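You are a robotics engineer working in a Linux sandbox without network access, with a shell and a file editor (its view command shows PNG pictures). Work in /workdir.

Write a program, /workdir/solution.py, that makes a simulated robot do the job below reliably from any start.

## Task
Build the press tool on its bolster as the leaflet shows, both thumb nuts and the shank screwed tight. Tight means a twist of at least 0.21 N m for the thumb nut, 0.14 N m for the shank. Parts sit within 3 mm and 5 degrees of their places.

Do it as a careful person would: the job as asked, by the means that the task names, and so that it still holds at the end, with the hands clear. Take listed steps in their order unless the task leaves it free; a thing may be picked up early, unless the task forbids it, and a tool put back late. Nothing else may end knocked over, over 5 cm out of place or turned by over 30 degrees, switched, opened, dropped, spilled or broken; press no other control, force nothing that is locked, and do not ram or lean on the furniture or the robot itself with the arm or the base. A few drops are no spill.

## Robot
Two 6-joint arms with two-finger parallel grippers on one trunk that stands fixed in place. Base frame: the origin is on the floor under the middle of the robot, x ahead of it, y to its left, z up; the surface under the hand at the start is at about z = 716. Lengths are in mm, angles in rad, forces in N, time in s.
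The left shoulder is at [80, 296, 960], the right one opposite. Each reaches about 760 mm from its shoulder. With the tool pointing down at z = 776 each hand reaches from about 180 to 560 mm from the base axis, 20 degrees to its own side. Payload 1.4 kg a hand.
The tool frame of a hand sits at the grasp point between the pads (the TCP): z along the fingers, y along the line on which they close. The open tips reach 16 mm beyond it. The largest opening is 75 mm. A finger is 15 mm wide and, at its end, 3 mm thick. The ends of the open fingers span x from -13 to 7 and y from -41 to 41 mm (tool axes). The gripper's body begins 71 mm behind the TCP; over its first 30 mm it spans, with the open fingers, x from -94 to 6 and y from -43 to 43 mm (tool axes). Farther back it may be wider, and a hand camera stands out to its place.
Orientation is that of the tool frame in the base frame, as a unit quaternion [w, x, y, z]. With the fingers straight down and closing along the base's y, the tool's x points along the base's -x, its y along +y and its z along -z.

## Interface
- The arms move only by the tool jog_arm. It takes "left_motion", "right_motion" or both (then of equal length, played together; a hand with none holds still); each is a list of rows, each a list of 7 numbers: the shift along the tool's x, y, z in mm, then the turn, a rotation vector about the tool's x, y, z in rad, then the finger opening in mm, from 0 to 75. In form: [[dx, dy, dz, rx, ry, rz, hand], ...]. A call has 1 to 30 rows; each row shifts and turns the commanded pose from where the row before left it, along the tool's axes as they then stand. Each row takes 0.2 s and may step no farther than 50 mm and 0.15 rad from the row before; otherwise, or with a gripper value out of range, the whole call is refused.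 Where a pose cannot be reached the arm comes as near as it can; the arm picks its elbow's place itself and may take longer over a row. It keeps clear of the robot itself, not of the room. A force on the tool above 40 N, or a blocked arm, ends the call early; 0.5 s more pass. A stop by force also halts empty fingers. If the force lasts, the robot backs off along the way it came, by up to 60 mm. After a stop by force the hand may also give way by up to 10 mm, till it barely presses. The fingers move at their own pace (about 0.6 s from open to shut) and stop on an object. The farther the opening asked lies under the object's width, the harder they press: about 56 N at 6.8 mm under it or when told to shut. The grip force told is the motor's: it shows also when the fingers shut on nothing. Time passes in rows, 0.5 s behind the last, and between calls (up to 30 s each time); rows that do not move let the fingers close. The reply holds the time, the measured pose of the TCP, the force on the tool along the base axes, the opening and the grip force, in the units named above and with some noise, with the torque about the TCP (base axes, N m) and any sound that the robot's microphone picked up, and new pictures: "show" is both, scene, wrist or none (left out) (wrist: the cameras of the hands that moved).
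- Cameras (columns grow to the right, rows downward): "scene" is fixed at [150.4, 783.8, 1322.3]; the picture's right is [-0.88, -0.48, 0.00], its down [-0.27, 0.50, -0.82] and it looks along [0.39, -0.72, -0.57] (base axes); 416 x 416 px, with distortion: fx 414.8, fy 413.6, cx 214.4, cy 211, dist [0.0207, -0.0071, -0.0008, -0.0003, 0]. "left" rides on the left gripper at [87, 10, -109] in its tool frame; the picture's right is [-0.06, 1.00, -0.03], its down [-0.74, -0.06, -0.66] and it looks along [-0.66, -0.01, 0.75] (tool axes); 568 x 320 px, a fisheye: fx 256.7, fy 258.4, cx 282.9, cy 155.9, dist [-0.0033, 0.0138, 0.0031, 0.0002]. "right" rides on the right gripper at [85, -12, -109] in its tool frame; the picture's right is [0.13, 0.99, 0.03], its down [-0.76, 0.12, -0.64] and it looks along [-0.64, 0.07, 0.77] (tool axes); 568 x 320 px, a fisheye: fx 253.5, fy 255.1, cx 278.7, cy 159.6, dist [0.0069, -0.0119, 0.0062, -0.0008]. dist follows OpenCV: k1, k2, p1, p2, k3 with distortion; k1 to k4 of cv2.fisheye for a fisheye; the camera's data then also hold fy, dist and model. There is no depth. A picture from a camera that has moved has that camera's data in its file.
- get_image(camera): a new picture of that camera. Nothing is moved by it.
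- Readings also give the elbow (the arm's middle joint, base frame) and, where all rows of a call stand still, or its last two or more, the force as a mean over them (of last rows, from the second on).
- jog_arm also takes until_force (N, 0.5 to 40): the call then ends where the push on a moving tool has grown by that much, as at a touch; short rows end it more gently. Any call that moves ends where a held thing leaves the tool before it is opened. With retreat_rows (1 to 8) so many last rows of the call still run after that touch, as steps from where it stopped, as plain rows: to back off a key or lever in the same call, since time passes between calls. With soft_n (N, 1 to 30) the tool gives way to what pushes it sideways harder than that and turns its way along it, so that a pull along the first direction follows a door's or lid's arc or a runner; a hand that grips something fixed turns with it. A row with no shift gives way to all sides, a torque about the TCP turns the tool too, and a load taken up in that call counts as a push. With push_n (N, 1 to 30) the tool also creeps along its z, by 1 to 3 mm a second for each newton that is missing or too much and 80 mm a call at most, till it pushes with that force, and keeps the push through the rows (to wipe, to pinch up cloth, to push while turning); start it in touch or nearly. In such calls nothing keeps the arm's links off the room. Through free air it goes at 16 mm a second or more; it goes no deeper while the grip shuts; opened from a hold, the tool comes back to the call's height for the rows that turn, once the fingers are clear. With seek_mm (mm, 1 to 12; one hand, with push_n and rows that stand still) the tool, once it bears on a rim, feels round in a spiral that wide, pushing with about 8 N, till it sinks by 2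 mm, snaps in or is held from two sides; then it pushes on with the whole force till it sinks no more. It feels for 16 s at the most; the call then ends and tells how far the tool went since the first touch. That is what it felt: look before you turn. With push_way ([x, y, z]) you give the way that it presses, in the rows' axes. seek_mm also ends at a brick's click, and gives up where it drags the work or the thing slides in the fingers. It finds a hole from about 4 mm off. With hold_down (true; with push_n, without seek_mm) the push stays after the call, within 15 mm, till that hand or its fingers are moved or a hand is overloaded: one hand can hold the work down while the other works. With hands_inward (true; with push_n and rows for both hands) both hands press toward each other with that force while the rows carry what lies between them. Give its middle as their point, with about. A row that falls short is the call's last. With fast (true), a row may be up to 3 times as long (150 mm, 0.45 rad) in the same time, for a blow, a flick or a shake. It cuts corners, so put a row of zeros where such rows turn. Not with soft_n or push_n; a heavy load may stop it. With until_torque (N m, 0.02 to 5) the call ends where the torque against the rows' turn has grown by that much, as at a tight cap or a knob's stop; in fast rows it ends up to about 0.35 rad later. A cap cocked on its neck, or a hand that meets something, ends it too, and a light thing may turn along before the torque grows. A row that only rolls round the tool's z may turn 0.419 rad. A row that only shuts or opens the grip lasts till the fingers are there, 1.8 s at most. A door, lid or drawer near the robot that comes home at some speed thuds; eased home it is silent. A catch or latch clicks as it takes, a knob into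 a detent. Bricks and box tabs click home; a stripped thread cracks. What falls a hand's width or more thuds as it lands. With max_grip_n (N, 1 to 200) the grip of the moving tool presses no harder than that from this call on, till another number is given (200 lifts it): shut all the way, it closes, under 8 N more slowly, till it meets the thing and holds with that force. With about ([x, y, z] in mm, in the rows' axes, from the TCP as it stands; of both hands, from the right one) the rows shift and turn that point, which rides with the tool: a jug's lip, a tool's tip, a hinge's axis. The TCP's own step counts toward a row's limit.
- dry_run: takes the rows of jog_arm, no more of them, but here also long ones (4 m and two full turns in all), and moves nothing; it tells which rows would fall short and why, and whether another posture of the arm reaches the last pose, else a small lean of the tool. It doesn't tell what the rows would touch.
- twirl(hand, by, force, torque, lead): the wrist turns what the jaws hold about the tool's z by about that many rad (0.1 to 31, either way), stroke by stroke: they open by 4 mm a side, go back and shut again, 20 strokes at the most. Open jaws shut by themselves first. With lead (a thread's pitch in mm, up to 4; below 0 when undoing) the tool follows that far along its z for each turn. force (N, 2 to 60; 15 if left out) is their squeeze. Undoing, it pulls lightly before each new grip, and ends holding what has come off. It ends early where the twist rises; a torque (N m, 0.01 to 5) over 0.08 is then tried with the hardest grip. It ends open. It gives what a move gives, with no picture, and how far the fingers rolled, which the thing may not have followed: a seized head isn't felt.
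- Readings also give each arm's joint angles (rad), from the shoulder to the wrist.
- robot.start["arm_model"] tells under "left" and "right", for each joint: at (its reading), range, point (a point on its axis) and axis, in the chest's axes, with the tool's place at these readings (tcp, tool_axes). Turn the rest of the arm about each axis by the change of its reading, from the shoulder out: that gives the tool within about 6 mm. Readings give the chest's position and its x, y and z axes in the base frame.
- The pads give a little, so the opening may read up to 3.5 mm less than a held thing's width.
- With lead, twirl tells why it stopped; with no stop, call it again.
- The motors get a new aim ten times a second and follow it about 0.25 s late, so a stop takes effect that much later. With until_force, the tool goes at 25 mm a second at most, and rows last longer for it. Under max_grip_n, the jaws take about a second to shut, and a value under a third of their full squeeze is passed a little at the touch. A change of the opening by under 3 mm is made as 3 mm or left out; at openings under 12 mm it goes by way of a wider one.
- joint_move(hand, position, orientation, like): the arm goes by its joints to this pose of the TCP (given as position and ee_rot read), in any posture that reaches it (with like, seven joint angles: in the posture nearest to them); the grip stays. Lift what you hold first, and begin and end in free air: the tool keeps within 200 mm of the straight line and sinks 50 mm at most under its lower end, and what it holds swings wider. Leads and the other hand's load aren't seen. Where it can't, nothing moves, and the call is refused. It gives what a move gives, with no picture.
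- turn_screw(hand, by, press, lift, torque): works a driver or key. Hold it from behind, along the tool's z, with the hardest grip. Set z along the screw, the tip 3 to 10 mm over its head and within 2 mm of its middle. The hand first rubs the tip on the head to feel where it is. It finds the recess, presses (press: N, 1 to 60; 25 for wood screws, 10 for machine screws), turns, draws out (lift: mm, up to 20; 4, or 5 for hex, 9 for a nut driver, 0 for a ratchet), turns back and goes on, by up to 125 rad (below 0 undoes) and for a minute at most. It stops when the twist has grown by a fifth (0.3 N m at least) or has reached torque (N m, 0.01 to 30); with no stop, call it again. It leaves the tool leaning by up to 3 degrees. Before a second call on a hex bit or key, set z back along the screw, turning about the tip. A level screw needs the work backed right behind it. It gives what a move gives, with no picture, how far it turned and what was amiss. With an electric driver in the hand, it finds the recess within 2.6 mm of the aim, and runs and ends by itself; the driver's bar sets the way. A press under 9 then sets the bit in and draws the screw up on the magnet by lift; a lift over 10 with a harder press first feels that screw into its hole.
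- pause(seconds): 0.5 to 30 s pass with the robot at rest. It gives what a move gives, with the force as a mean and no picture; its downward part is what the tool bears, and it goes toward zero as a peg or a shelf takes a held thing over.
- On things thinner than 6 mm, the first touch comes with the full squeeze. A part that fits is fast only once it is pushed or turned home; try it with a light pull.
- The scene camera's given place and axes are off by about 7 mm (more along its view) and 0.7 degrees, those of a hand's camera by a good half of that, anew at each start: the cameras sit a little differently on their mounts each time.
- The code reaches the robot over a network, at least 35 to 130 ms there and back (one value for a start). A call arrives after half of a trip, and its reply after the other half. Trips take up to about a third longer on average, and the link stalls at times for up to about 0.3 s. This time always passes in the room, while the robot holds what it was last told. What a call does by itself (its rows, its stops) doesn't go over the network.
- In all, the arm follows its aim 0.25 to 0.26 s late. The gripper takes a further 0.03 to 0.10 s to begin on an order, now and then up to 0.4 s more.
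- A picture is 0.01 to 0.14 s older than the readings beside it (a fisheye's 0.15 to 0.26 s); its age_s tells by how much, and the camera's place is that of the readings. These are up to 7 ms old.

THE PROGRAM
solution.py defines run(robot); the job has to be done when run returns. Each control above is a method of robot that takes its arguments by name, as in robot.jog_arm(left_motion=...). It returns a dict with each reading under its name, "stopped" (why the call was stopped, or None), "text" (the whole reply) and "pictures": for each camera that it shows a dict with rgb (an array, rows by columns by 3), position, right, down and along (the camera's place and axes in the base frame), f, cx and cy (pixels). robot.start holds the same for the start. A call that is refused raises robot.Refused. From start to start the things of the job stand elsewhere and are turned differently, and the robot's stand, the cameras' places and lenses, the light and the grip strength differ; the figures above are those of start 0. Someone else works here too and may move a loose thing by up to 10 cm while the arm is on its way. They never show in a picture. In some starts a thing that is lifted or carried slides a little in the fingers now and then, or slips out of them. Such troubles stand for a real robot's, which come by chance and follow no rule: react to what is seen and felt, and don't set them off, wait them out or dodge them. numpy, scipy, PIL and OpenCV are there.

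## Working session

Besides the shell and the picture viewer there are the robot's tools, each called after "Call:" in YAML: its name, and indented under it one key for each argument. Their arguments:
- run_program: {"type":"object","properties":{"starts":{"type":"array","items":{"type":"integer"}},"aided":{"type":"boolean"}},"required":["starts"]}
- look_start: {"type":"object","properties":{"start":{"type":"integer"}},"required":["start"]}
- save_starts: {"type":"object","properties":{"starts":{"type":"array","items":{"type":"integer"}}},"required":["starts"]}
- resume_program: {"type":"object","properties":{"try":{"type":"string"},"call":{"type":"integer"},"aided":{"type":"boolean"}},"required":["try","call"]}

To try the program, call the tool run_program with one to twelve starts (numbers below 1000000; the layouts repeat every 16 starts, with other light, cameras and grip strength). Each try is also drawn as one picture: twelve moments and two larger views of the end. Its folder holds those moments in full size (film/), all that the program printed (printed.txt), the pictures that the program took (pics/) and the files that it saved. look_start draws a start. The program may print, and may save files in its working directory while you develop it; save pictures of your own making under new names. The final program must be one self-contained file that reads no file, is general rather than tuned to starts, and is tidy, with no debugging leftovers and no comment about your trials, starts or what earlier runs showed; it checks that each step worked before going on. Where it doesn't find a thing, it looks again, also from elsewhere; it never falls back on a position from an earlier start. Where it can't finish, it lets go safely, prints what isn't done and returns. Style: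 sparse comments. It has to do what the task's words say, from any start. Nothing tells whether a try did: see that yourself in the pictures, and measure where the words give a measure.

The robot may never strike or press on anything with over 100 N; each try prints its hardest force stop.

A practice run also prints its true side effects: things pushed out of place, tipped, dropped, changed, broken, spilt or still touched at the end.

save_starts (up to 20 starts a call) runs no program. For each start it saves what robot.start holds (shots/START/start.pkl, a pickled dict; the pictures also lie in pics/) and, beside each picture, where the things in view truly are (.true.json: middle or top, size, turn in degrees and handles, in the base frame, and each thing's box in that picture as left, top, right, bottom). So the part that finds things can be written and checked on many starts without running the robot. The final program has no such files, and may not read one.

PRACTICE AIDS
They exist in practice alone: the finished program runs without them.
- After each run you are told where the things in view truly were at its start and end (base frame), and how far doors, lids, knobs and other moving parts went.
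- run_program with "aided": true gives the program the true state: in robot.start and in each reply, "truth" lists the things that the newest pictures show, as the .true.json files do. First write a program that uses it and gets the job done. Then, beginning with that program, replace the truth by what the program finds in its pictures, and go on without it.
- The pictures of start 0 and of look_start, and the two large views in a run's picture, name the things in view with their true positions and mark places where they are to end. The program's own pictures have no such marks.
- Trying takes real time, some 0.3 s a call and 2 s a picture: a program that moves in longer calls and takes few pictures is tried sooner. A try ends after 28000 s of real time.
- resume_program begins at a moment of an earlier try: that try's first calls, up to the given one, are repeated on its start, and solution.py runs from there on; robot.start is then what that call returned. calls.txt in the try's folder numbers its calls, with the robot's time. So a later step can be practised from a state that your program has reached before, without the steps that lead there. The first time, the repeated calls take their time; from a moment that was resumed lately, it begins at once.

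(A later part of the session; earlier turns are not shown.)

View /workdir/pics/g0.png

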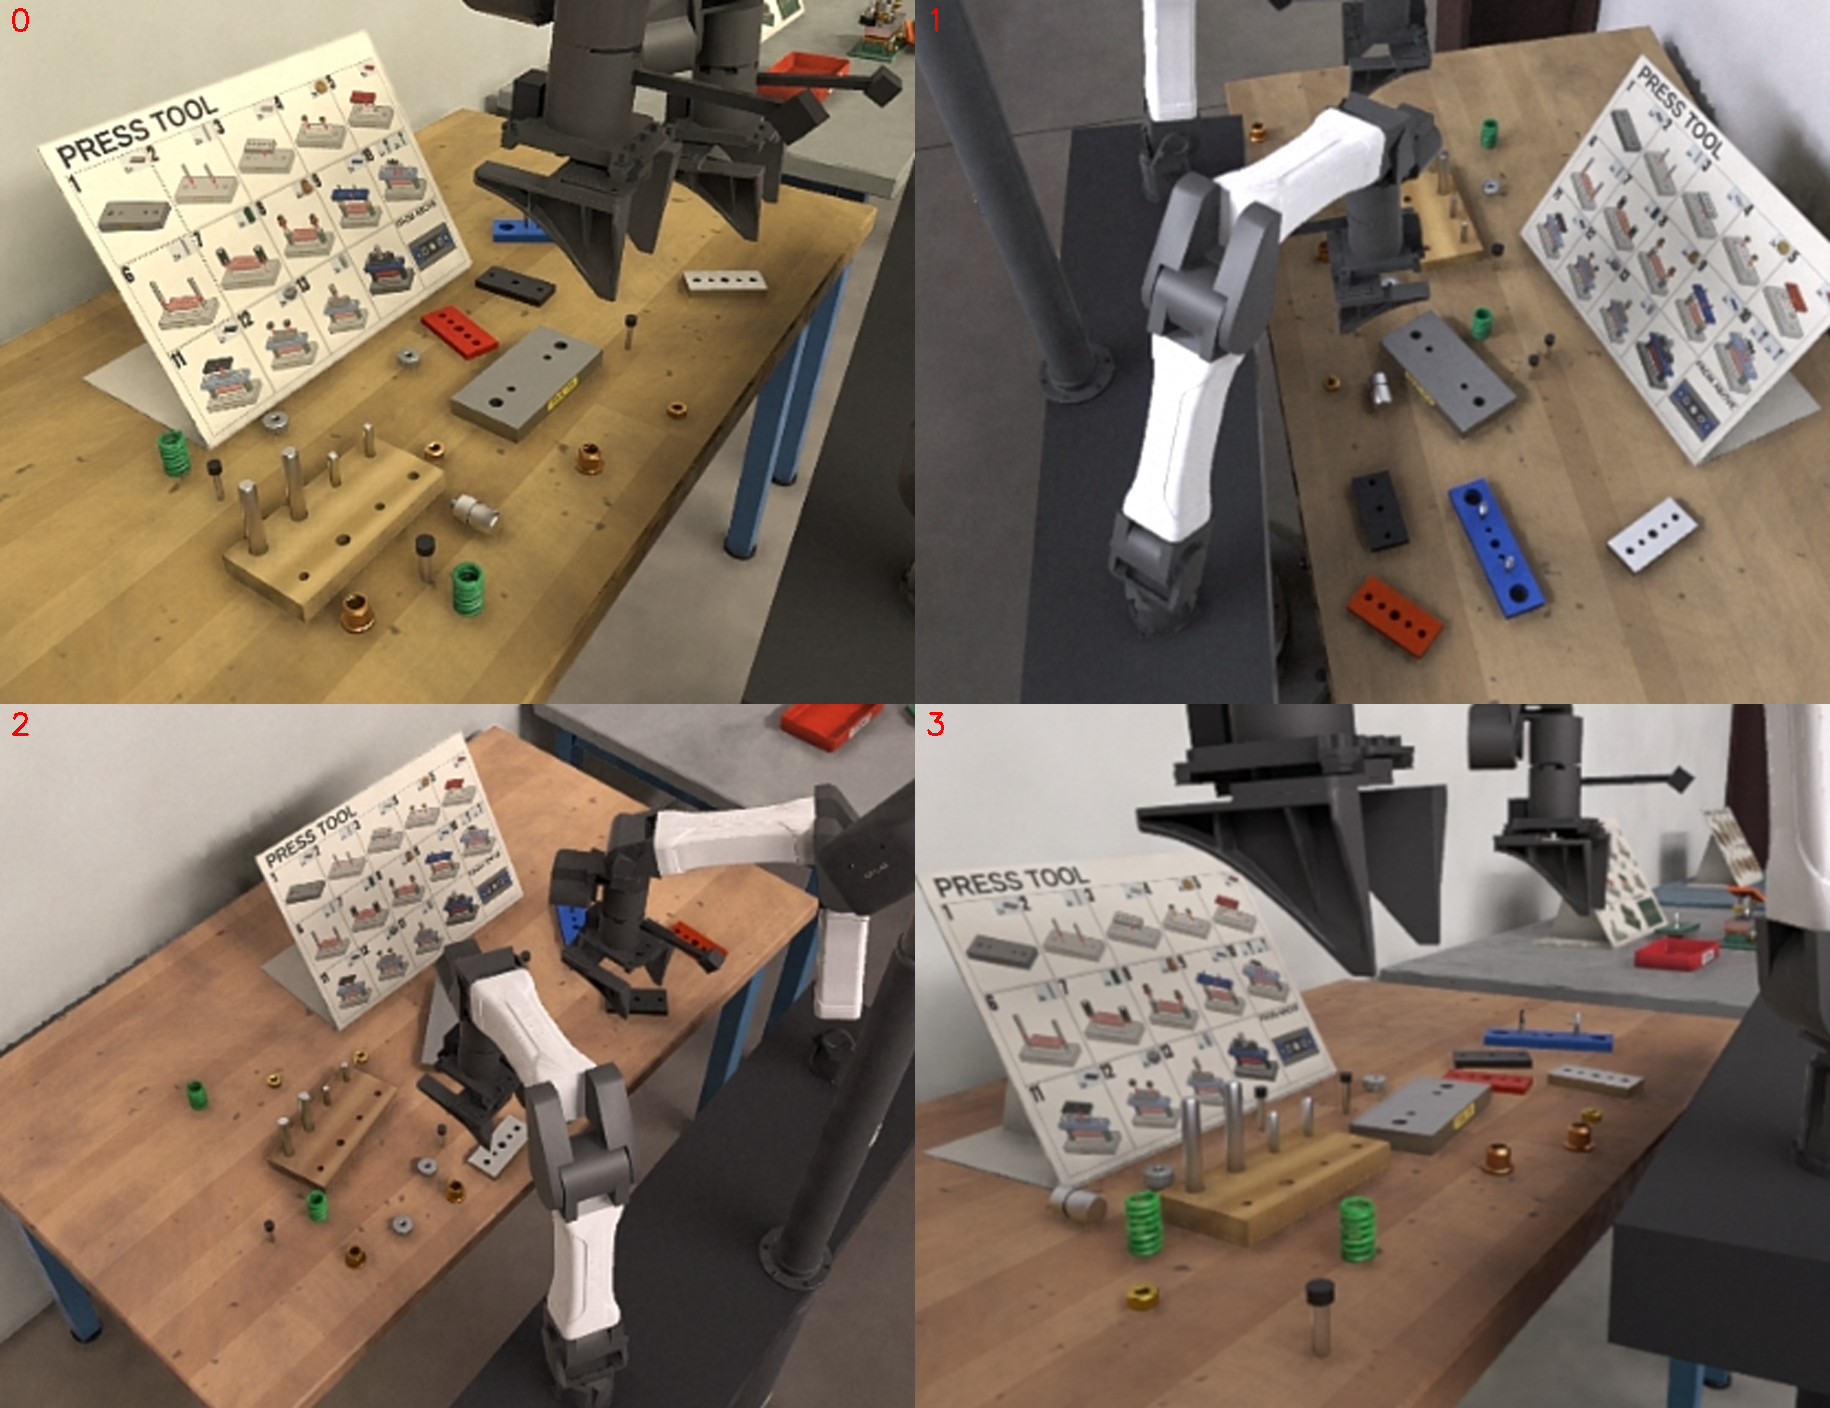

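View /workdir/pics/g1.png

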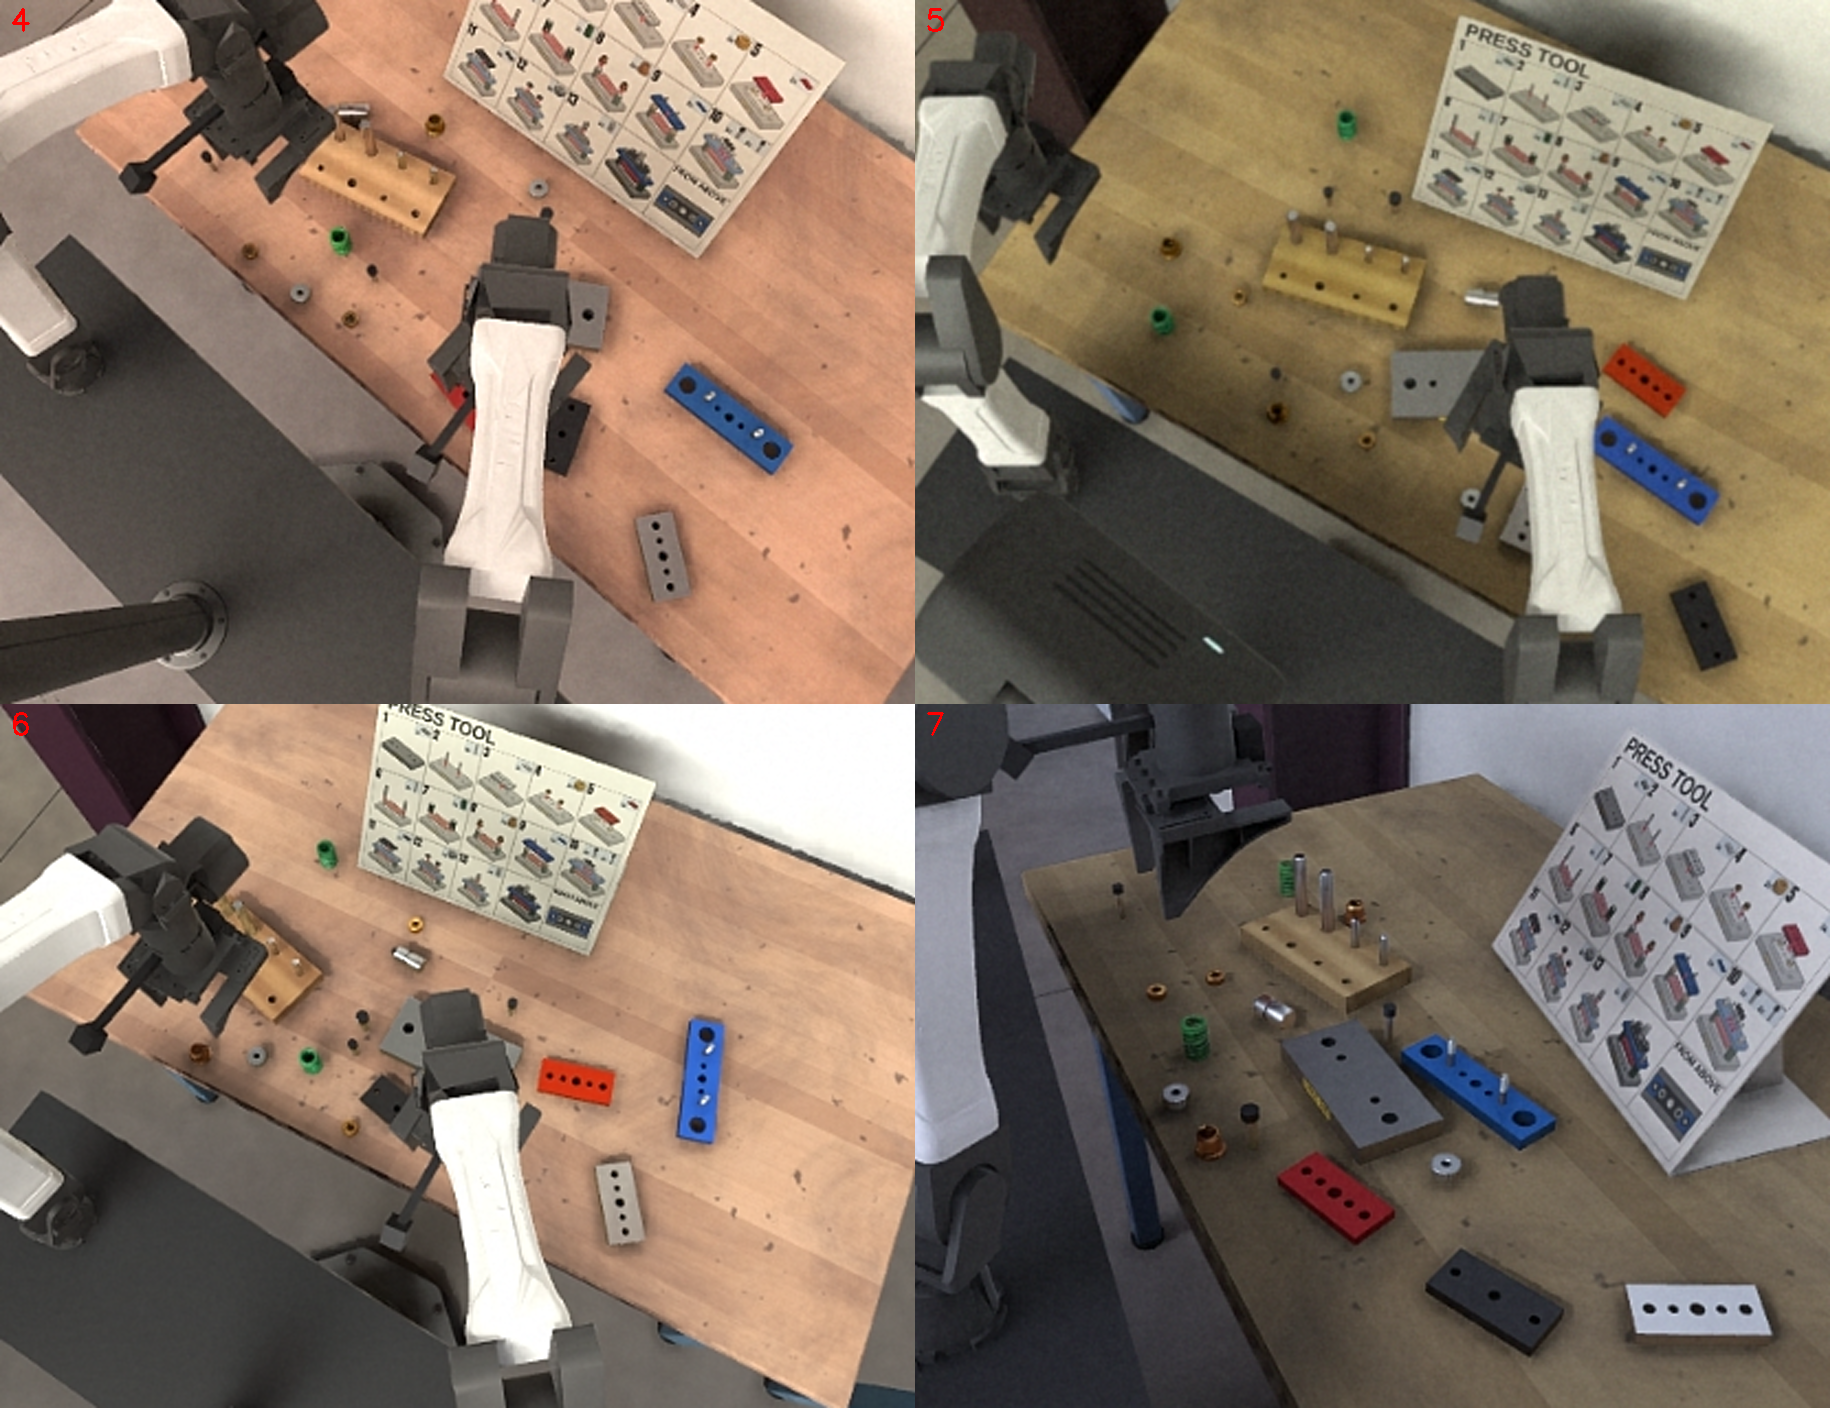

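View /workdir/pics/g2.png

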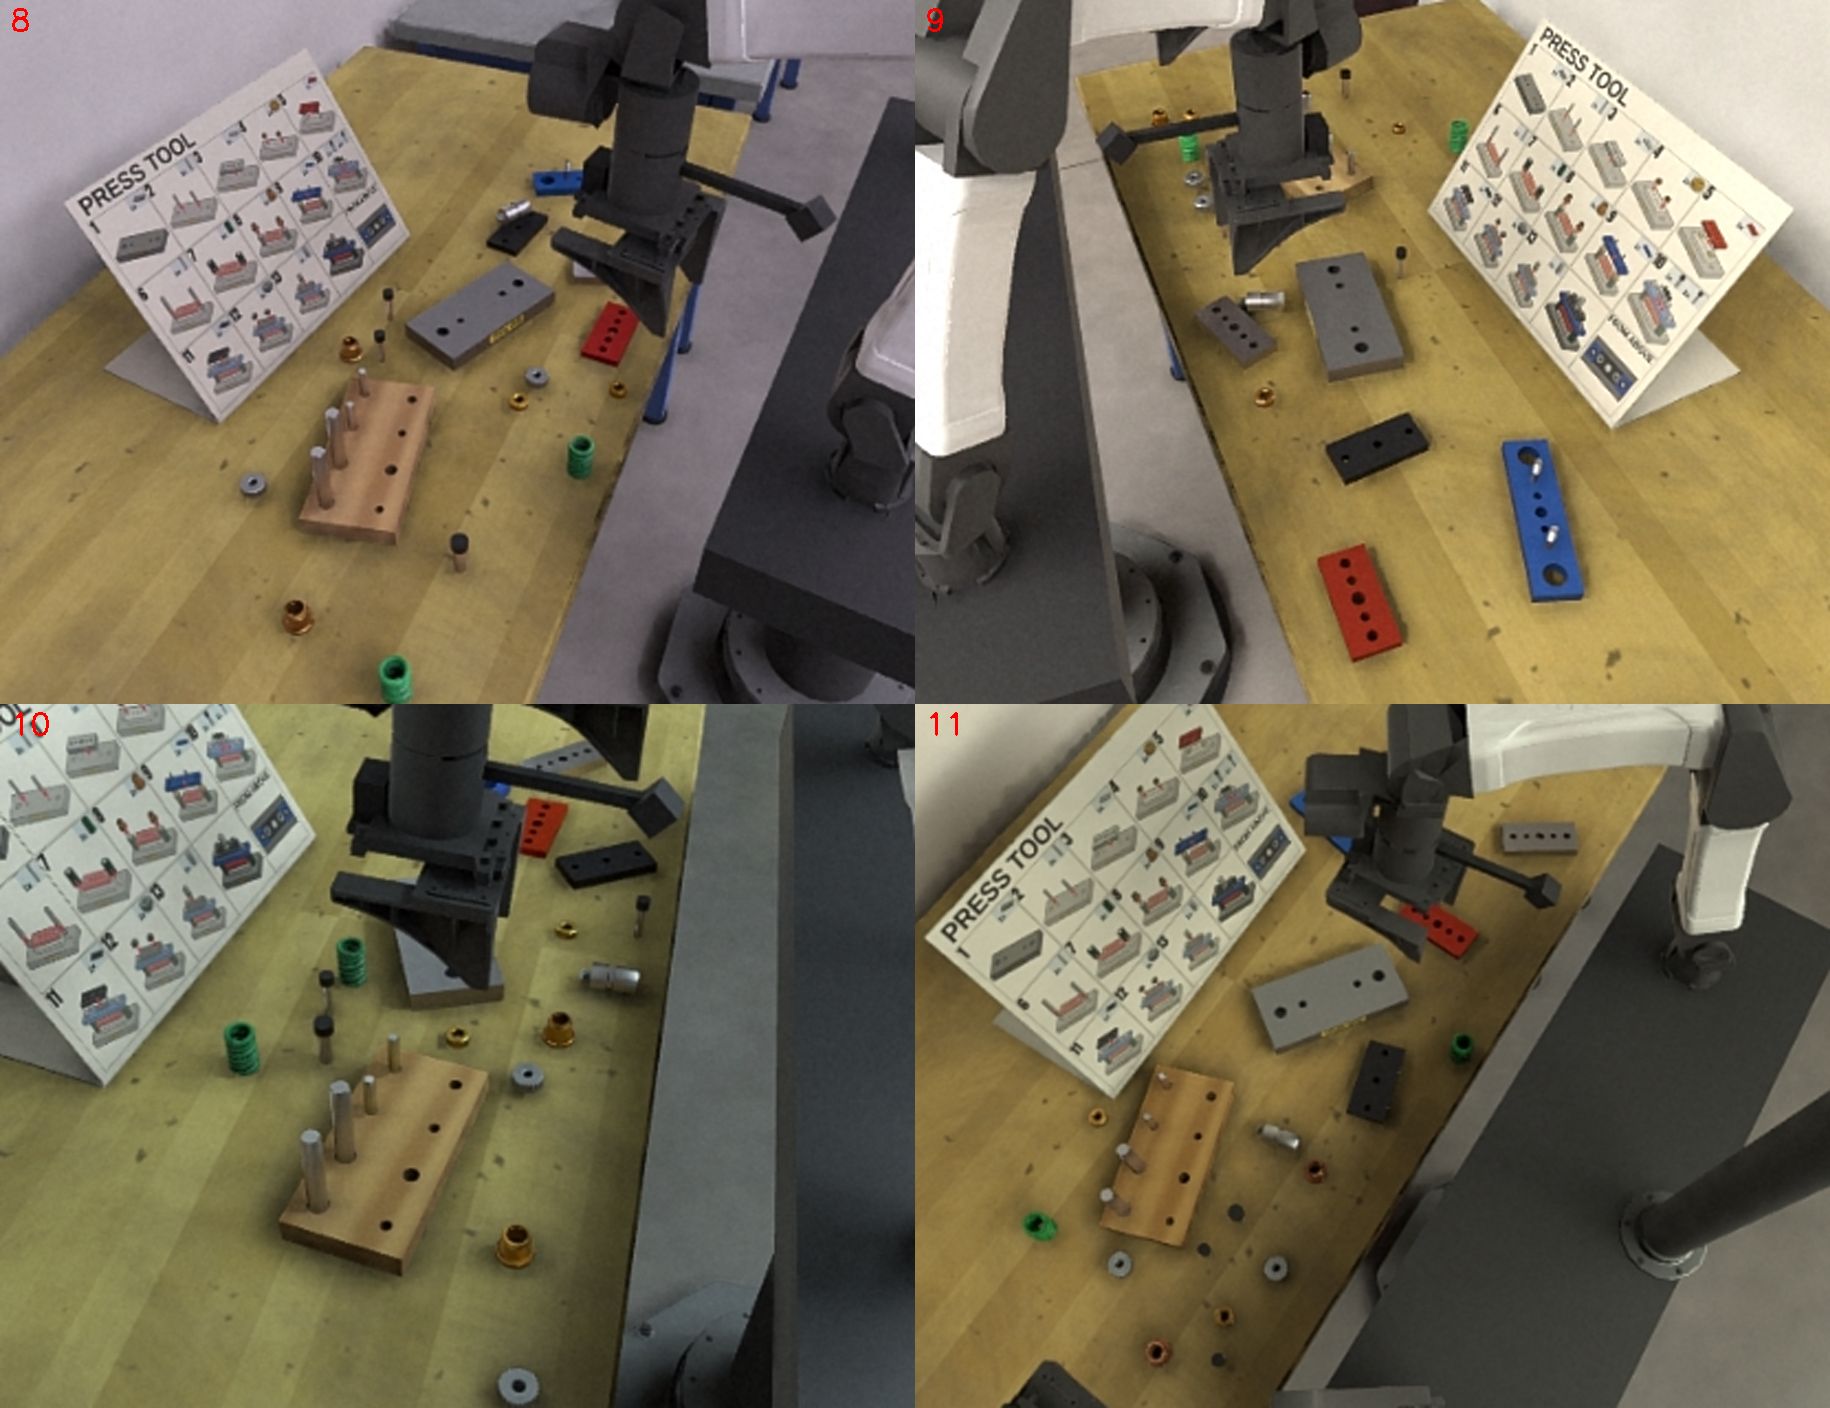

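View /workdir/pics/g3.png

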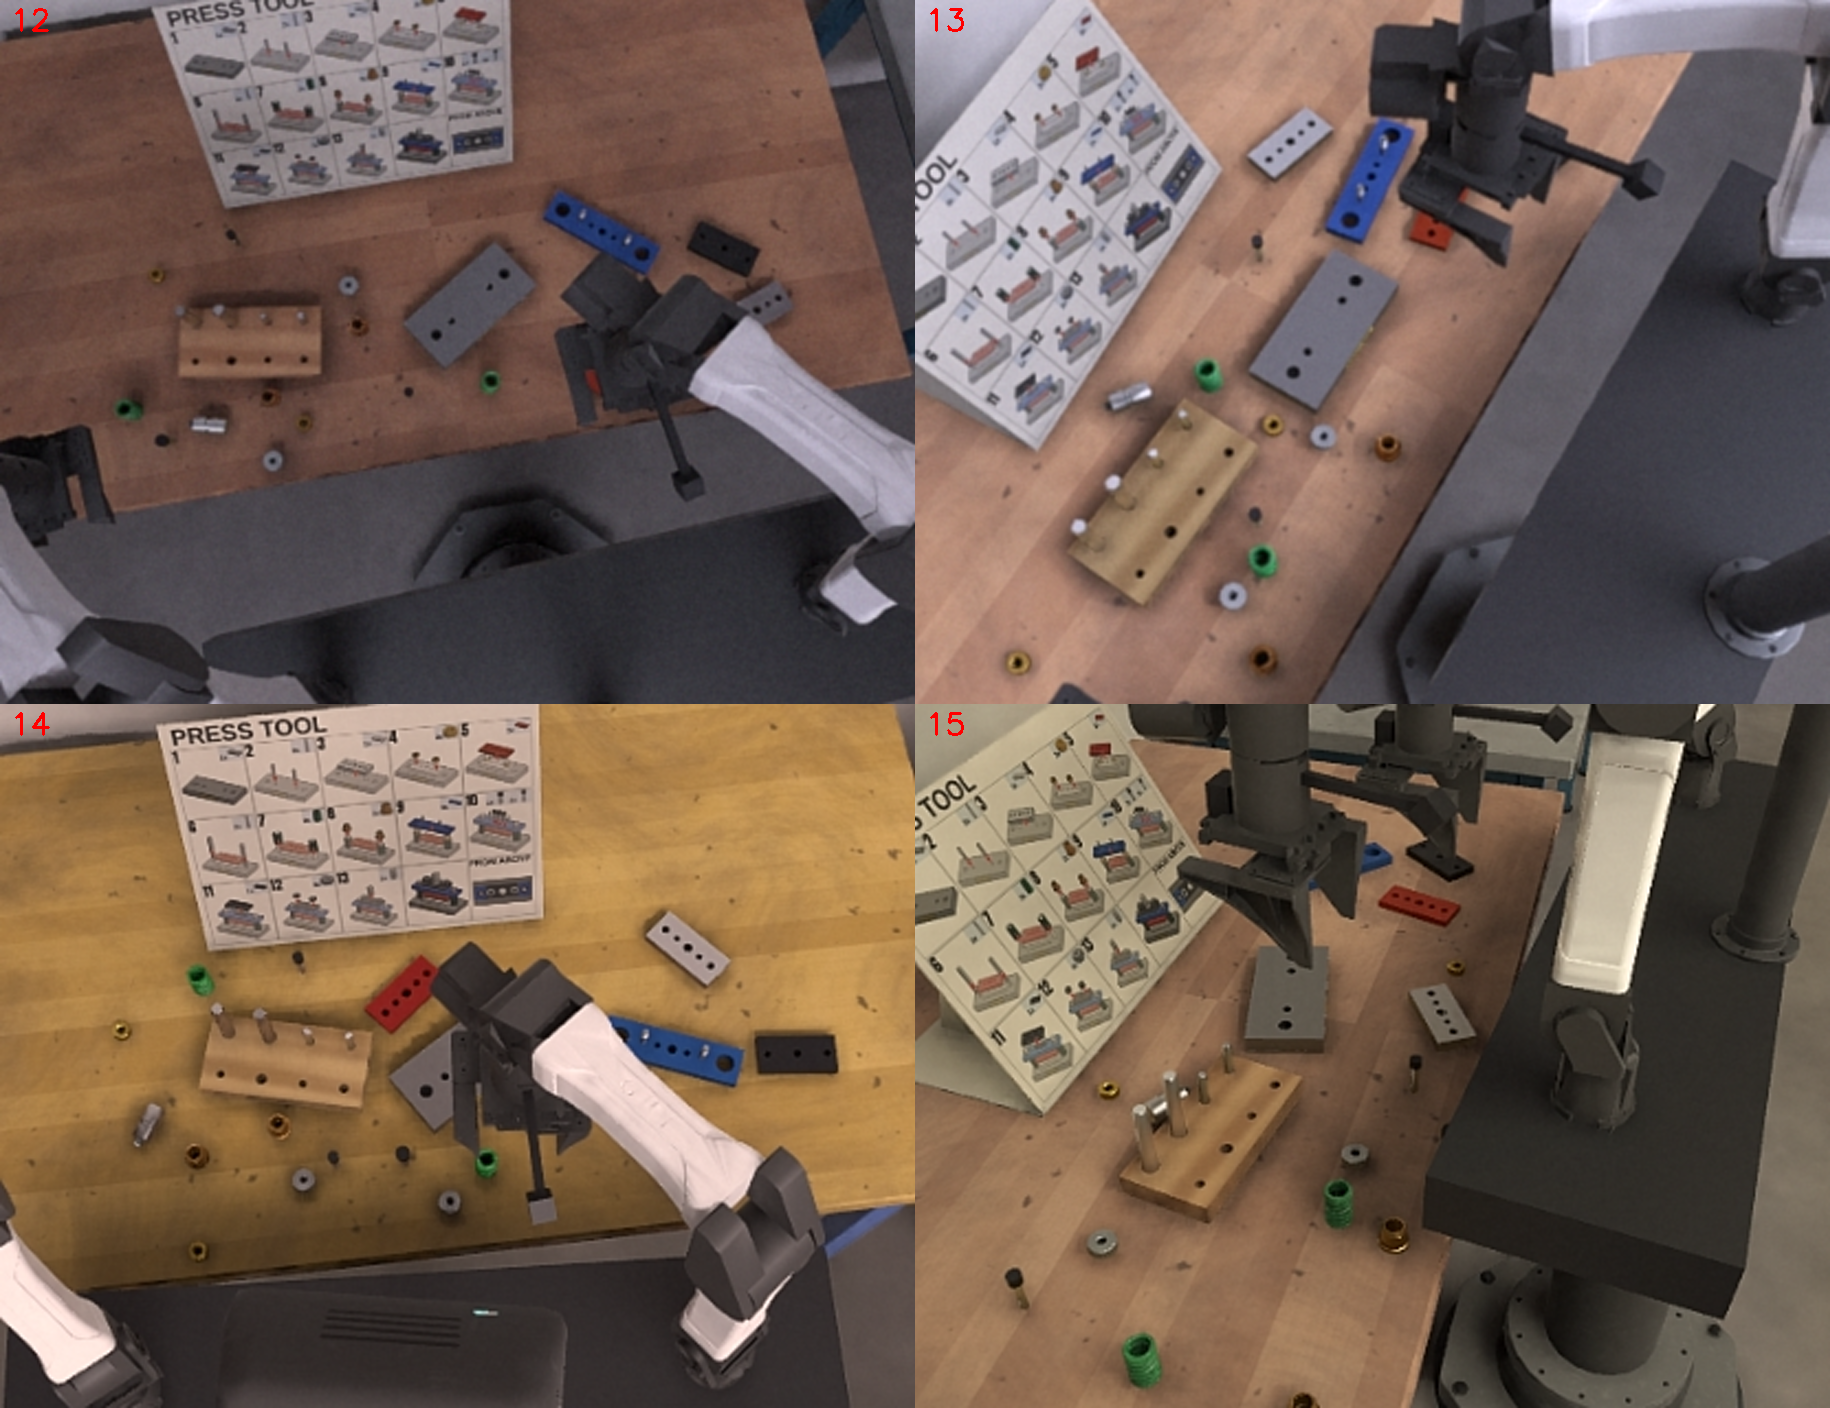

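```bash
cd /workdir; python3 -c "
import json,pickle,numpy as np
for s in range(16):
    d=pickle.load(open(f'shots/{s}/start.pkl','rb'))
    seen={}
    for c in ['scene','left','right']:
        for t in json.load(open(f'shots/{s}/pics/000_{c}.true.json'))['things']:
            seen[(t['name'],tuple(t['centre']))]=t
    L=np.array([60,300]);R=np.array([60,-300])
    ds=[(round(min(np.linalg.norm(np.array(t['centre'][:2])-L),np.linalg.norm(np.array(t['centre'][:2])-R))),t['name']) for t in seen.values()]
    pp=[t for t in seen.values() if t['name']=='punch plate'][0]
    print(s,len(seen),pp['size'],pp['foot_top_z'],d['left_position'],d['right_position'],d['chest position'],min(ds),sorted(ds)[-2:])
    for c in ['left','right']:
        p=d['pictures'][c]
        from scipy.spatial.transform import Rotation as Ro
        q=d[c+'_ee_rot'];Rm=Ro.from_quat(q[1:]+q[:1]).as_matrix()
        print('    ',c,np.round(Rm.T@(p['position']-d[c+'_position']),1),np.round(Rm.T@p['along'],2),np.round(Rm.T@p['right'],2),p['f'],p['rgb'].shape)
"; cut -d'[' -f1 truths.txt | sort | uniq -c | grep -v start
```

```text
0 16 [163.0, 45.0, 45.0] [716.0, 761.0] [312.3, 241.9, 1012.8] [268.9, -23.0, 935.1] [-0.2, -0.1, 959.9] (278, 'die plate') [(600, 'stripper plate'), (652, 'pillar spring')]
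     left [  86.9    8.9 -109.5] [-0.66 -0.01  0.75] [-0.06  1.   -0.03] 256.7 (320, 568, 3)
     right [  85.1  -10.4 -109.1] [-0.64  0.06  0.77] [0.13 0.99 0.03] 253.5 (320, 568, 3)
1 16 [171.0, 47.0, 47.0] [724.0, 771.0] [316.3, 358.6, 973.1] [267.6, 6.2, 943.0] [-0.1, 0.3, 960.0] (206, 'bronze guide bush') [(540, 'thin punch'), (553, 'die plate')]
     left [  87.3   12.3 -108.7] [-0.64 -0.06  0.76] [-0.07  1.    0.02] 282.9 (320, 568, 3)
     right [  80.2   -9.  -104.4] [-0.66 -0.    0.75] [0.13 0.98 0.12] 264.6 (320, 568, 3)
2 16 [171.0, 47.0, 47.0] [727.0, 773.0] [305.8, 139.8, 982.6] [296.4, -152.7, 970.3] [-0.0, -0.2, 959.9] (367, 'bronze guide bush') [(683, 'brass spacer'), (727, 'pillar spring')]
     left [  83.5    9.8 -108.6] [-0.65 -0.01  0.76] [-0.12  0.99 -0.09] 271.1 (320, 568, 3)
     right [  86.2   -2.7 -108.4] [-0.65  0.01  0.76] [0.07 1.   0.05] 280.1 (320, 568, 3)
3 16 [170.0, 46.0, 46.0] [725.0, 772.0] [265.6, 461.1, 997.0] [343.5, -194.0, 943.4] [0.2, -0.0, 960.0] (288, 'die plate') [(571, 'thin punch'), (586, 'thin punch')]
     left [  82.9    8.9 -105.2] [-0.56 -0.1   0.82] [-0.18  0.98 -0.  ] 270.5 (320, 568, 3)
     right [  80.3  -10.  -109.9] [-0.64  0.01  0.77] [0.12 0.99 0.09] 288.3 (320, 568, 3)
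4 16 [168.0, 46.0, 46.0] [729.0, 775.0] [342.4, 266.9, 972.6] [318.4, -89.0, 948.3] [0.1, -0.0, 960.0] (246, 'brass spacer') [(557, 'bronze guide bush'), (603, 'thick punch')]
     left [  77.2   11.8 -105.8] [-0.59 -0.03  0.81] [-0.04  1.    0.01] 277.2 (320, 568, 3)
     right [  82.6   -6.5 -107.6] [-0.56  0.04  0.83] [ 0.07  1.   -0.  ] 261.8 (320, 568, 3)
5 16 [170.0, 46.0, 46.0] [719.0, 765.0] [266.6, 453.3, 978.0] [305.5, -128.4, 999.3] [-0.1, 0.1, 959.9] (257, 'pillar spring') [(566, 'thick punch'), (621, 'pillar spring')]
     left [  85.6    3.1 -110.1] [-0.64 -0.11  0.76] [-0.17  0.99 -0.  ] 264.3 (320, 568, 3)
     right [  77.8  -11.  -106.5] [-0.62  0.07  0.79] [ 0.09  1.   -0.01] 288.2 (320, 568, 3)
6 16 [176.0, 48.0, 48.0] [719.0, 767.0] [318.3, 280.7, 963.8] [325.0, -64.2, 937.8] [-0.1, 0.1, 960.1] (260, 'bronze guide bush') [(612, 'thin punch'), (623, 'pillar spring')]
     left [  87.4    6.3 -107.8] [-0.64 -0.04  0.77] [-0.12  0.99 -0.05] 276.6 (320, 568, 3)
     right [  81.8   -7.5 -107.6] [-0.65  0.1   0.75] [ 0.15  0.99 -0.  ] 263.9 (320, 568, 3)
7 16 [173.0, 47.0, 47.0] [725.0, 772.0] [295.8, 155.4, 1012.4] [270.0, -70.7, 1015.0] [-0.1, 0.1, 960.1] (256, 'thin punch') [(529, 'punch plate'), (529, 'thin punch')]
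     left [  81.6    6.7 -104.3] [-0.68 -0.05  0.74] [-0.13  0.99 -0.05] 274.7 (320, 568, 3)
     right [  78.3   -4.3 -105.9] [-0.67  0.03  0.74] [ 0.02  1.   -0.02] 287.2 (320, 568, 3)
8 16 [171.0, 47.0, 47.0] [721.0, 768.0] [249.2, 301.8, 991.9] [400.4, -378.0, 930.8] [0.0, 0.2, 960.0] (260, 'pillar spring') [(576, 'bronze guide bush'), (578, 'thin punch')]
     left [  80.4    3.6 -108.4] [-0.63 -0.04  0.78] [-0.08  1.   -0.01] 262.3 (320, 568, 3)
     right [  86.5   -8.1 -106.4] [-0.54 -0.    0.84] [-0.01  1.   -0.  ] 271.0 (320, 568, 3)
9 16 [171.0, 47.0, 47.0] [719.0, 765.0] [314.8, 240.1, 973.1] [322.9, -80.9, 937.8] [-0.0, -0.0, 960.1] (287, 'pillar spring') [(591, 'brass spacer'), (660, 'pillar spring')]
     left [  84.7    7.3 -106.8] [-0.54 -0.01  0.84] [-0.07  1.   -0.03] 251.4 (320, 568, 3)
     right [  80.7   -6.5 -107.8] [-0.62  0.03  0.79] [ 0.02  1.   -0.02] 261.5 (320, 568, 3)
10 16 [170.0, 46.0, 46.0] [726.0, 773.0] [381.1, 182.0, 944.4] [313.3, -105.9, 945.2] [0.1, -0.2, 960.1] (276, 'bronze guide bush') [(561, 'pillar spring'), (563, 'pillar spring')]
     left [  87.9    2.1 -108.7] [-0.68 -0.01  0.73] [-0.12  0.99 -0.1 ] 266.8 (320, 568, 3)
     right [  78.8  -12.1 -105.7] [-0.55  0.02  0.84] [0.16 0.98 0.09] 263.1 (320, 568, 3)
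11 16 [175.0, 48.0, 48.0] [718.0, 766.0] [253.0, 474.9, 980.3] [310.1, -118.6, 990.0] [-0.1, 0.2, 959.8] (222, 'thin punch') [(492, 'punch plate'), (521, 'brass spacer')]
     left [  88.1    8.7 -108.3] [-0.62 -0.    0.79] [-0.05  1.   -0.03] 275.2 (320, 568, 3)
     right [  83.9  -11.3 -104.3] [-0.63  0.11  0.77] [0.2  0.98 0.03] 267.6 (320, 568, 3)
12 16 [170.0, 46.0, 46.0] [726.0, 772.0] [319.7, 533.2, 946.6] [318.5, -92.8, 971.5] [-0.2, -0.2, 960.1] (348, 'brass spacer') [(626, 'brass spacer'), (629, 'thin punch')]
     left [  83.7   13.3 -104.6] [-0.66 -0.01  0.75] [-0.09  0.99 -0.07] 255.1 (320, 568, 3)
     right [  86.5   -9.8 -106.4] [-0.58  0.11  0.81] [ 0.1   0.99 -0.07] 259.6 (320, 568, 3)
13 16 [172.0, 47.0, 47.0] [724.0, 772.0] [285.3, 427.4, 967.3] [297.0, -151.8, 984.3] [-0.0, 0.2, 960.0] (254, 'bronze guide bush') [(549, 'thin punch'), (574, 'die plate')]
     left [  78.4    2.3 -105.4] [-0.6  -0.01  0.8 ] [-0.12  0.99 -0.07] 267.4 (320, 568, 3)
     right [  77.3   -3.8 -105.5] [-0.66  0.04  0.75] [0.13 0.99 0.06] 265.3 (320, 568, 3)
14 16 [172.0, 47.0, 47.0] [718.0, 765.0] [342.1, 502.7, 939.9] [251.1, -107.3, 1014.9] [-0.1, -0.1, 959.9] (171, 'brass spacer') [(546, 'thin punch'), (563, 'stripper plate')]
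     left [  79.5    7.5 -107. ] [-0.65 -0.01  0.76] [-0.04  1.   -0.02] 249.8 (320, 568, 3)
     right [  88.    -2.1 -108.3] [-0.57  0.03  0.82] [0.1  0.99 0.03] 275.5 (320, 568, 3)
15 16 [168.0, 46.0, 46.0] [713.0, 759.0] [286.8, 331.2, 995.8] [267.3, 22.6, 932.7] [-0.0, -0.0, 959.9] (126, 'thick punch') [(486, 'brass spacer'), (494, 'thin punch')]
     left [  76.7    9.9 -104.9] [-0.55 -0.03  0.83] [-0.1   0.99 -0.03] 278.5 (320, 568, 3)
     right [  79.5   -1.7 -106.5] [-0.6   0.03  0.8 ] [0.09 1.   0.03] 274.2 (320, 568, 3)
     32    brass spacer 
     32    bronze guide bush 
     16    die plate 
     32    guide pillar 
     32    long dowel 
     32    pillar spring 
     16    punch plate 
     16    stripper plate 
     16    thick punch 
     32    thin punch 
```

```bash
mkdir -p /workdir/exp && cd /workdir && cat > exp/base0.py <<'EOF'
import numpy as np, pickle, time
from scipy.spatial.transform import Rotation as Ro

def quatR(q): return Ro.from_quat([q[1],q[2],q[3],q[0]]).as_matrix()
def rv(v): return Ro.from_rotvec(v).as_matrix()
def logR(R): return Ro.from_matrix(R).as_rotvec()
DOWN=np.diag([-1.,1,-1])
def toolR(yaw,tilt=0.):
    return rv([0,0,yaw])@rv([0,-tilt,0])@DOWN
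class Rig:
    def __init__(s,robot):
        s.r=robot; s.last=robot.start; s.log=[('start',{},robot.start)]
        s.cmd={h:s.pose(h) for h in('left','right')}
        s.gap={h:75 for h in('left','right')}
    def pose(s,h): return np.array(s.last[h+'_position']),quatR(s.last[h+'_ee_rot'])
    def call(s,name,**k):
        t=time.time()
        o=getattr(s.r,name)(**k)
        o['wall']=time.time()-t
        s.log.append((name,k,o))
        if 'left_position' in o: s.last=o
        return o
    def rows(s,h,p,R,step=40,n=None):
        p0,R0=s.cmd[h]; w=logR(R0.T@R)
        n=n or int(max(1,np.ceil(np.linalg.norm(p-p0)/step),np.ceil(np.linalg.norm(w)/0.14)))
        rows=[]
        for i in range(n):
            Ri=R0@rv(w*i/n)
            rows.append([*map(float,Ri.T@(p-p0)/n),*map(float,w/n),s.gap[h]])
        s.cmd[h]=(np.array(p,float),R)
        return rows
    def go(s,h,p,R=None,step=40,wait=0,**k):
        p=np.array(p,float)
        if R is None: R=s.cmd[h][1]
        rows=s.rows(h,p,R,step)+[[0]*6+[s.gap[h]]]*wait
        for i in range(0,len(rows),30):
            o=s.call('jog_arm',**{h+'_motion':rows[i:i+30]},**k)
        pm,Rm=s.pose(h)
        print(h,'t',o['time'],'cmd',np.round(p,1),'err',np.round(pm-p,1),np.round(np.degrees(logR(Rm@R.T)),1),'F',o[h+'_ft_force'],'T',o[h+'_torque'],'gap',o[h+'_finger_gap'],o['stopped'])
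        return o
    def pic(s,c): return s.call('get_image',camera=c)
    def save(s): pickle.dump(s.log,open('log.pkl','wb'))
EOF
cat exp/base0.py > solution.py; cat >> solution.py <<'EOF'
def run(robot):
    g=Rig(robot)
    print([k for k in dir(robot)])
    try:
        h='left'
        for i in range(3): o=g.go(h,g.cmd[h][0])
        print(o['text']); print(o.keys())
        g.go('right',[300,-300,950],toolR(0))
        g.go(h,[420,100,860],toolR(-0.4))
        o=g.pic(h); print(o['text']); print(o.keys()); print(o.get('truth'))
        for i in range(2): g.go(h,g.cmd[h][0])
        for d in ([1,0,0],[-1,0,0],[0,1,0],[0,-1,0],[0,0,1],[0,0,-1]):
            for i in range(8): g.go(h,g.cmd[h][0]+np.array(d)*1.5)
        g.go(h,[450,60,790],toolR(-0.2),wait=2)
        o=g.pic(h); print(o.get('truth'))
        g.gap[h]=0
        g.go(h,[450,60,790],wait=5); g.pic(h)
        g.gap[h]=75
        g.go(h,[450,100,920],toolR(-0.2,0.3),wait=2); g.pic(h)
        for y in (170,60,-30):
            for x,z in ((640,950),(610,890),(590,850)):
                g.go(h,[x,y,z],toolR(-0.1,0.75),wait=2); g.pic(h)
        o=g.pic('scene')
        print(g.call('dry_run',left_motion=[[0,0,300,0,0,0,75]]))
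    finally:
        g.save()
EOF
```

```text
(no output)
```

Call:
run_program:
  starts: [0]
  aided: true

```text
start 0: the program ran to its end; ended at 66 s after 82 calls; force stops 0; side effects: none; picture: runs/002_start0/film.png
truly, at the start (base frame, mm): guide pillar middle [561.0, 391.0, 766.0], turned -12.0 degrees; long dowel middle [549.0, 296.0, 747.0], turned 9.0 degrees; brass spacer middle [502.0, 198.0, 721.0], turned 85.0 degrees; pillar spring middle [385.0, 346.0, 737.0], turned 147.0 degrees; bronze guide bush middle [458.0, 400.0, 727.0], turned 145.0 degrees; guide pillar middle [555.0, 344.0, 766.0], turned 171.0 degrees; long dowel middle [544.0, 248.0, 747.0], turned 20.0 degrees; brass spacer middle [310.0, 27.0, 721.0], turned 138.0 degrees; pillar spring middle [711.0, 332.0, 737.0], turned -89.0 degrees; bronze guide bush middle [360.0, 144.0, 727.0], turned 112.0 degrees; die plate middle [333.0, -245.0, 723.0], turned -152.0 degrees; stripper plate middle [581.0, 2.0, 721.0], turned 153.0 degrees; punch plate middle [585.0, -277.0, 738.0], turned 27.0 degrees; thin punch middle [395.0, -62.0, 738.0], turned -150.0 degrees; thick punch middle [430.0, 337.0, 738.0], turned 84.0 degrees; thin punch middle [647.0, 344.0, 738.0], turned -115.0 degrees
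truly, at the end (base frame, mm): guide pillar middle [561.0, 391.0, 766.0], turned -12.0 degrees; long dowel middle [549.0, 296.0, 747.0], turned 9.0 degrees; brass spacer middle [502.0, 198.0, 721.0], turned 85.0 degrees; pillar spring middle [385.0, 346.0, 737.0], turned 147.0 degrees; bronze guide bush middle [458.0, 400.0, 727.0], turned 145.0 degrees; guide pillar middle [555.0, 344.0, 766.0], turned 171.0 degrees; long dowel middle [544.0, 248.0, 747.0], turned 20.0 degrees; brass spacer middle [310.0, 27.0, 721.0], turned 138.0 degrees; pillar spring middle [711.0, 332.0, 737.0], turned -89.0 degrees; bronze guide bush middle [360.0, 144.0, 727.0], turned 112.0 degrees; die plate middle [333.0, -245.0, 723.0], turned -152.0 degrees; stripper plate middle [581.0, 2.0, 721.0], turned 153.0 degrees; punch plate middle [585.0, -277.0, 738.0], turned 27.0 degrees; thin punch middle [395.0, -62.0, 738.0], turned -150.0 degrees; thick punch middle [430.0, 337.0, 738.0], turned 84.0 degrees; thin punch middle [647.0, 344.0, 738.0], turned -115.0 degrees
hes the last pose from here)', 'left hand would fall short': 'row 1 (row 1: the arm is stretched; short by 189.0 mm and 0.0 rad; no clear posture reaches the last pose from here)', 'truth': [{'name': 'guide pillar', 'centre': [561.0, 391.0, 766.0], 'size': [15.0, 15.0, 93.0], 'yaw': -12.0, 'tilt': 0, 'foot_top_z': [720.0, 813.0]}, {'name': 'long dowel', 'centre': [549.0, 296.0, 747.0], 'size': [9.0, 9.0, 54.0], 'yaw': 9.0, 'tilt': 0, 'foot_top_z': [720.0, 774.0]}, {'name': 'brass spacer', 'centre': [502.0, 198.0, 721.0], 'size': [20.0, 20.0, 9.0], 'yaw': 85.0, 'tilt': 0, 'foot_top_z': [716.0, 725.0]}, {'name': 'pillar spring', 'centre': [385.0, 346.0, 737.0], 'size': [25.0, 25.0, 41.0], 'yaw': 147.0, 'tilt': 0, 'foot_top_z':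 [716.0, 757.0]}, {'name': 'bronze guide bush', 'centre': [458.0, 400.0, 727.0], 'size': [28.0, 28.0, 22.0], 'yaw': 145.0, 'tilt': 0, 'foot_top_z': [716.0, 738.0]}, {'name': 'guide pillar', 'centre': [555.0, 344.0, 766.0], 'size': [15.0, 15.0, 93.0], 'yaw': 171.0, 'tilt': 0, 'foot_top_z': [720.0, 813.0]}, {'name': 'long dowel', 'centre': [544.0, 248.0, 747.0], 'size': [9.0, 9.0, 54.0], 'yaw': 20.0, 'tilt': 0, 'foot_top_z': [720.0, 774.0]}, {'name': 'brass spacer', 'centre': [310.0, 27.0, 721.0], 'size': [20.0, 20.0, 9.0], 'yaw': 138.0, 'tilt': 0, 'foot_top_z': [716.0, 725.0]}, {'name': 'pillar spring', 'centre': [711.0, 332.0, 737.0], 'size': [25.0, 25.0, 41.0], 'yaw': -89.0, 'tilt': 0, 'foot_top_z': [716.0, 757.0]}, {'name': 'bronze guide bush', 'centre': [360.0, 144.0, 727.0], 'size': [28.0, 28.0, 22.0], 'yaw': 112.0, 'tilt': 0, 'foot_top_z': [716.0, 738.0]}, {'name': 'die plate', 'centre': [333.0, -245.0, 723.0], 'size': [96.0, 45.0, 13.0], 'yaw': -152.0, 'tilt': 0, 'foot_top_z': [716.0, 729.0]}, {'name': 'stripper plate', 'centre': [581.0, 2.0, 721.0], 'size': [96.0, 45.0, 9.0], 'yaw': 153.0, 'tilt': 0, 'foot_top_z': [716.0, 725.0]}, {'name': 'punch plate', 'centre': [585.0, -277.0, 738.0], 'size': [163.0, 45.0, 45.0], 'yaw': 27.0, 'tilt': 0, 'foot_top_z': [716.0, 761.0]}, {'name': 'thin punch', 'centre': [395.0, -62.0, 738.0], 'size': [13.0, 13.0, 45.0], 'yaw': -150.0, 'tilt': 0, 'foot_top_z': [716.0, 761.0]}, {'name': 'thick punch', 'centre': [430.0, 337.0, 738.0], 'size': [16.0, 16.0, 45.0], 'yaw': 84.0, 'tilt': 0, 'foot_top_z': [716.0, 761.0]}, {'name': 'thin punch', 'centre': [647.0, 344.0, 738.0], 'size': [13.0, 13.0, 45.0], 'yaw': -115.0, 'tilt': 0, 'foot_top_z': [716.0, 761.0]}], 'pictures': {}, 'wall': 0.13940215110778809}
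```

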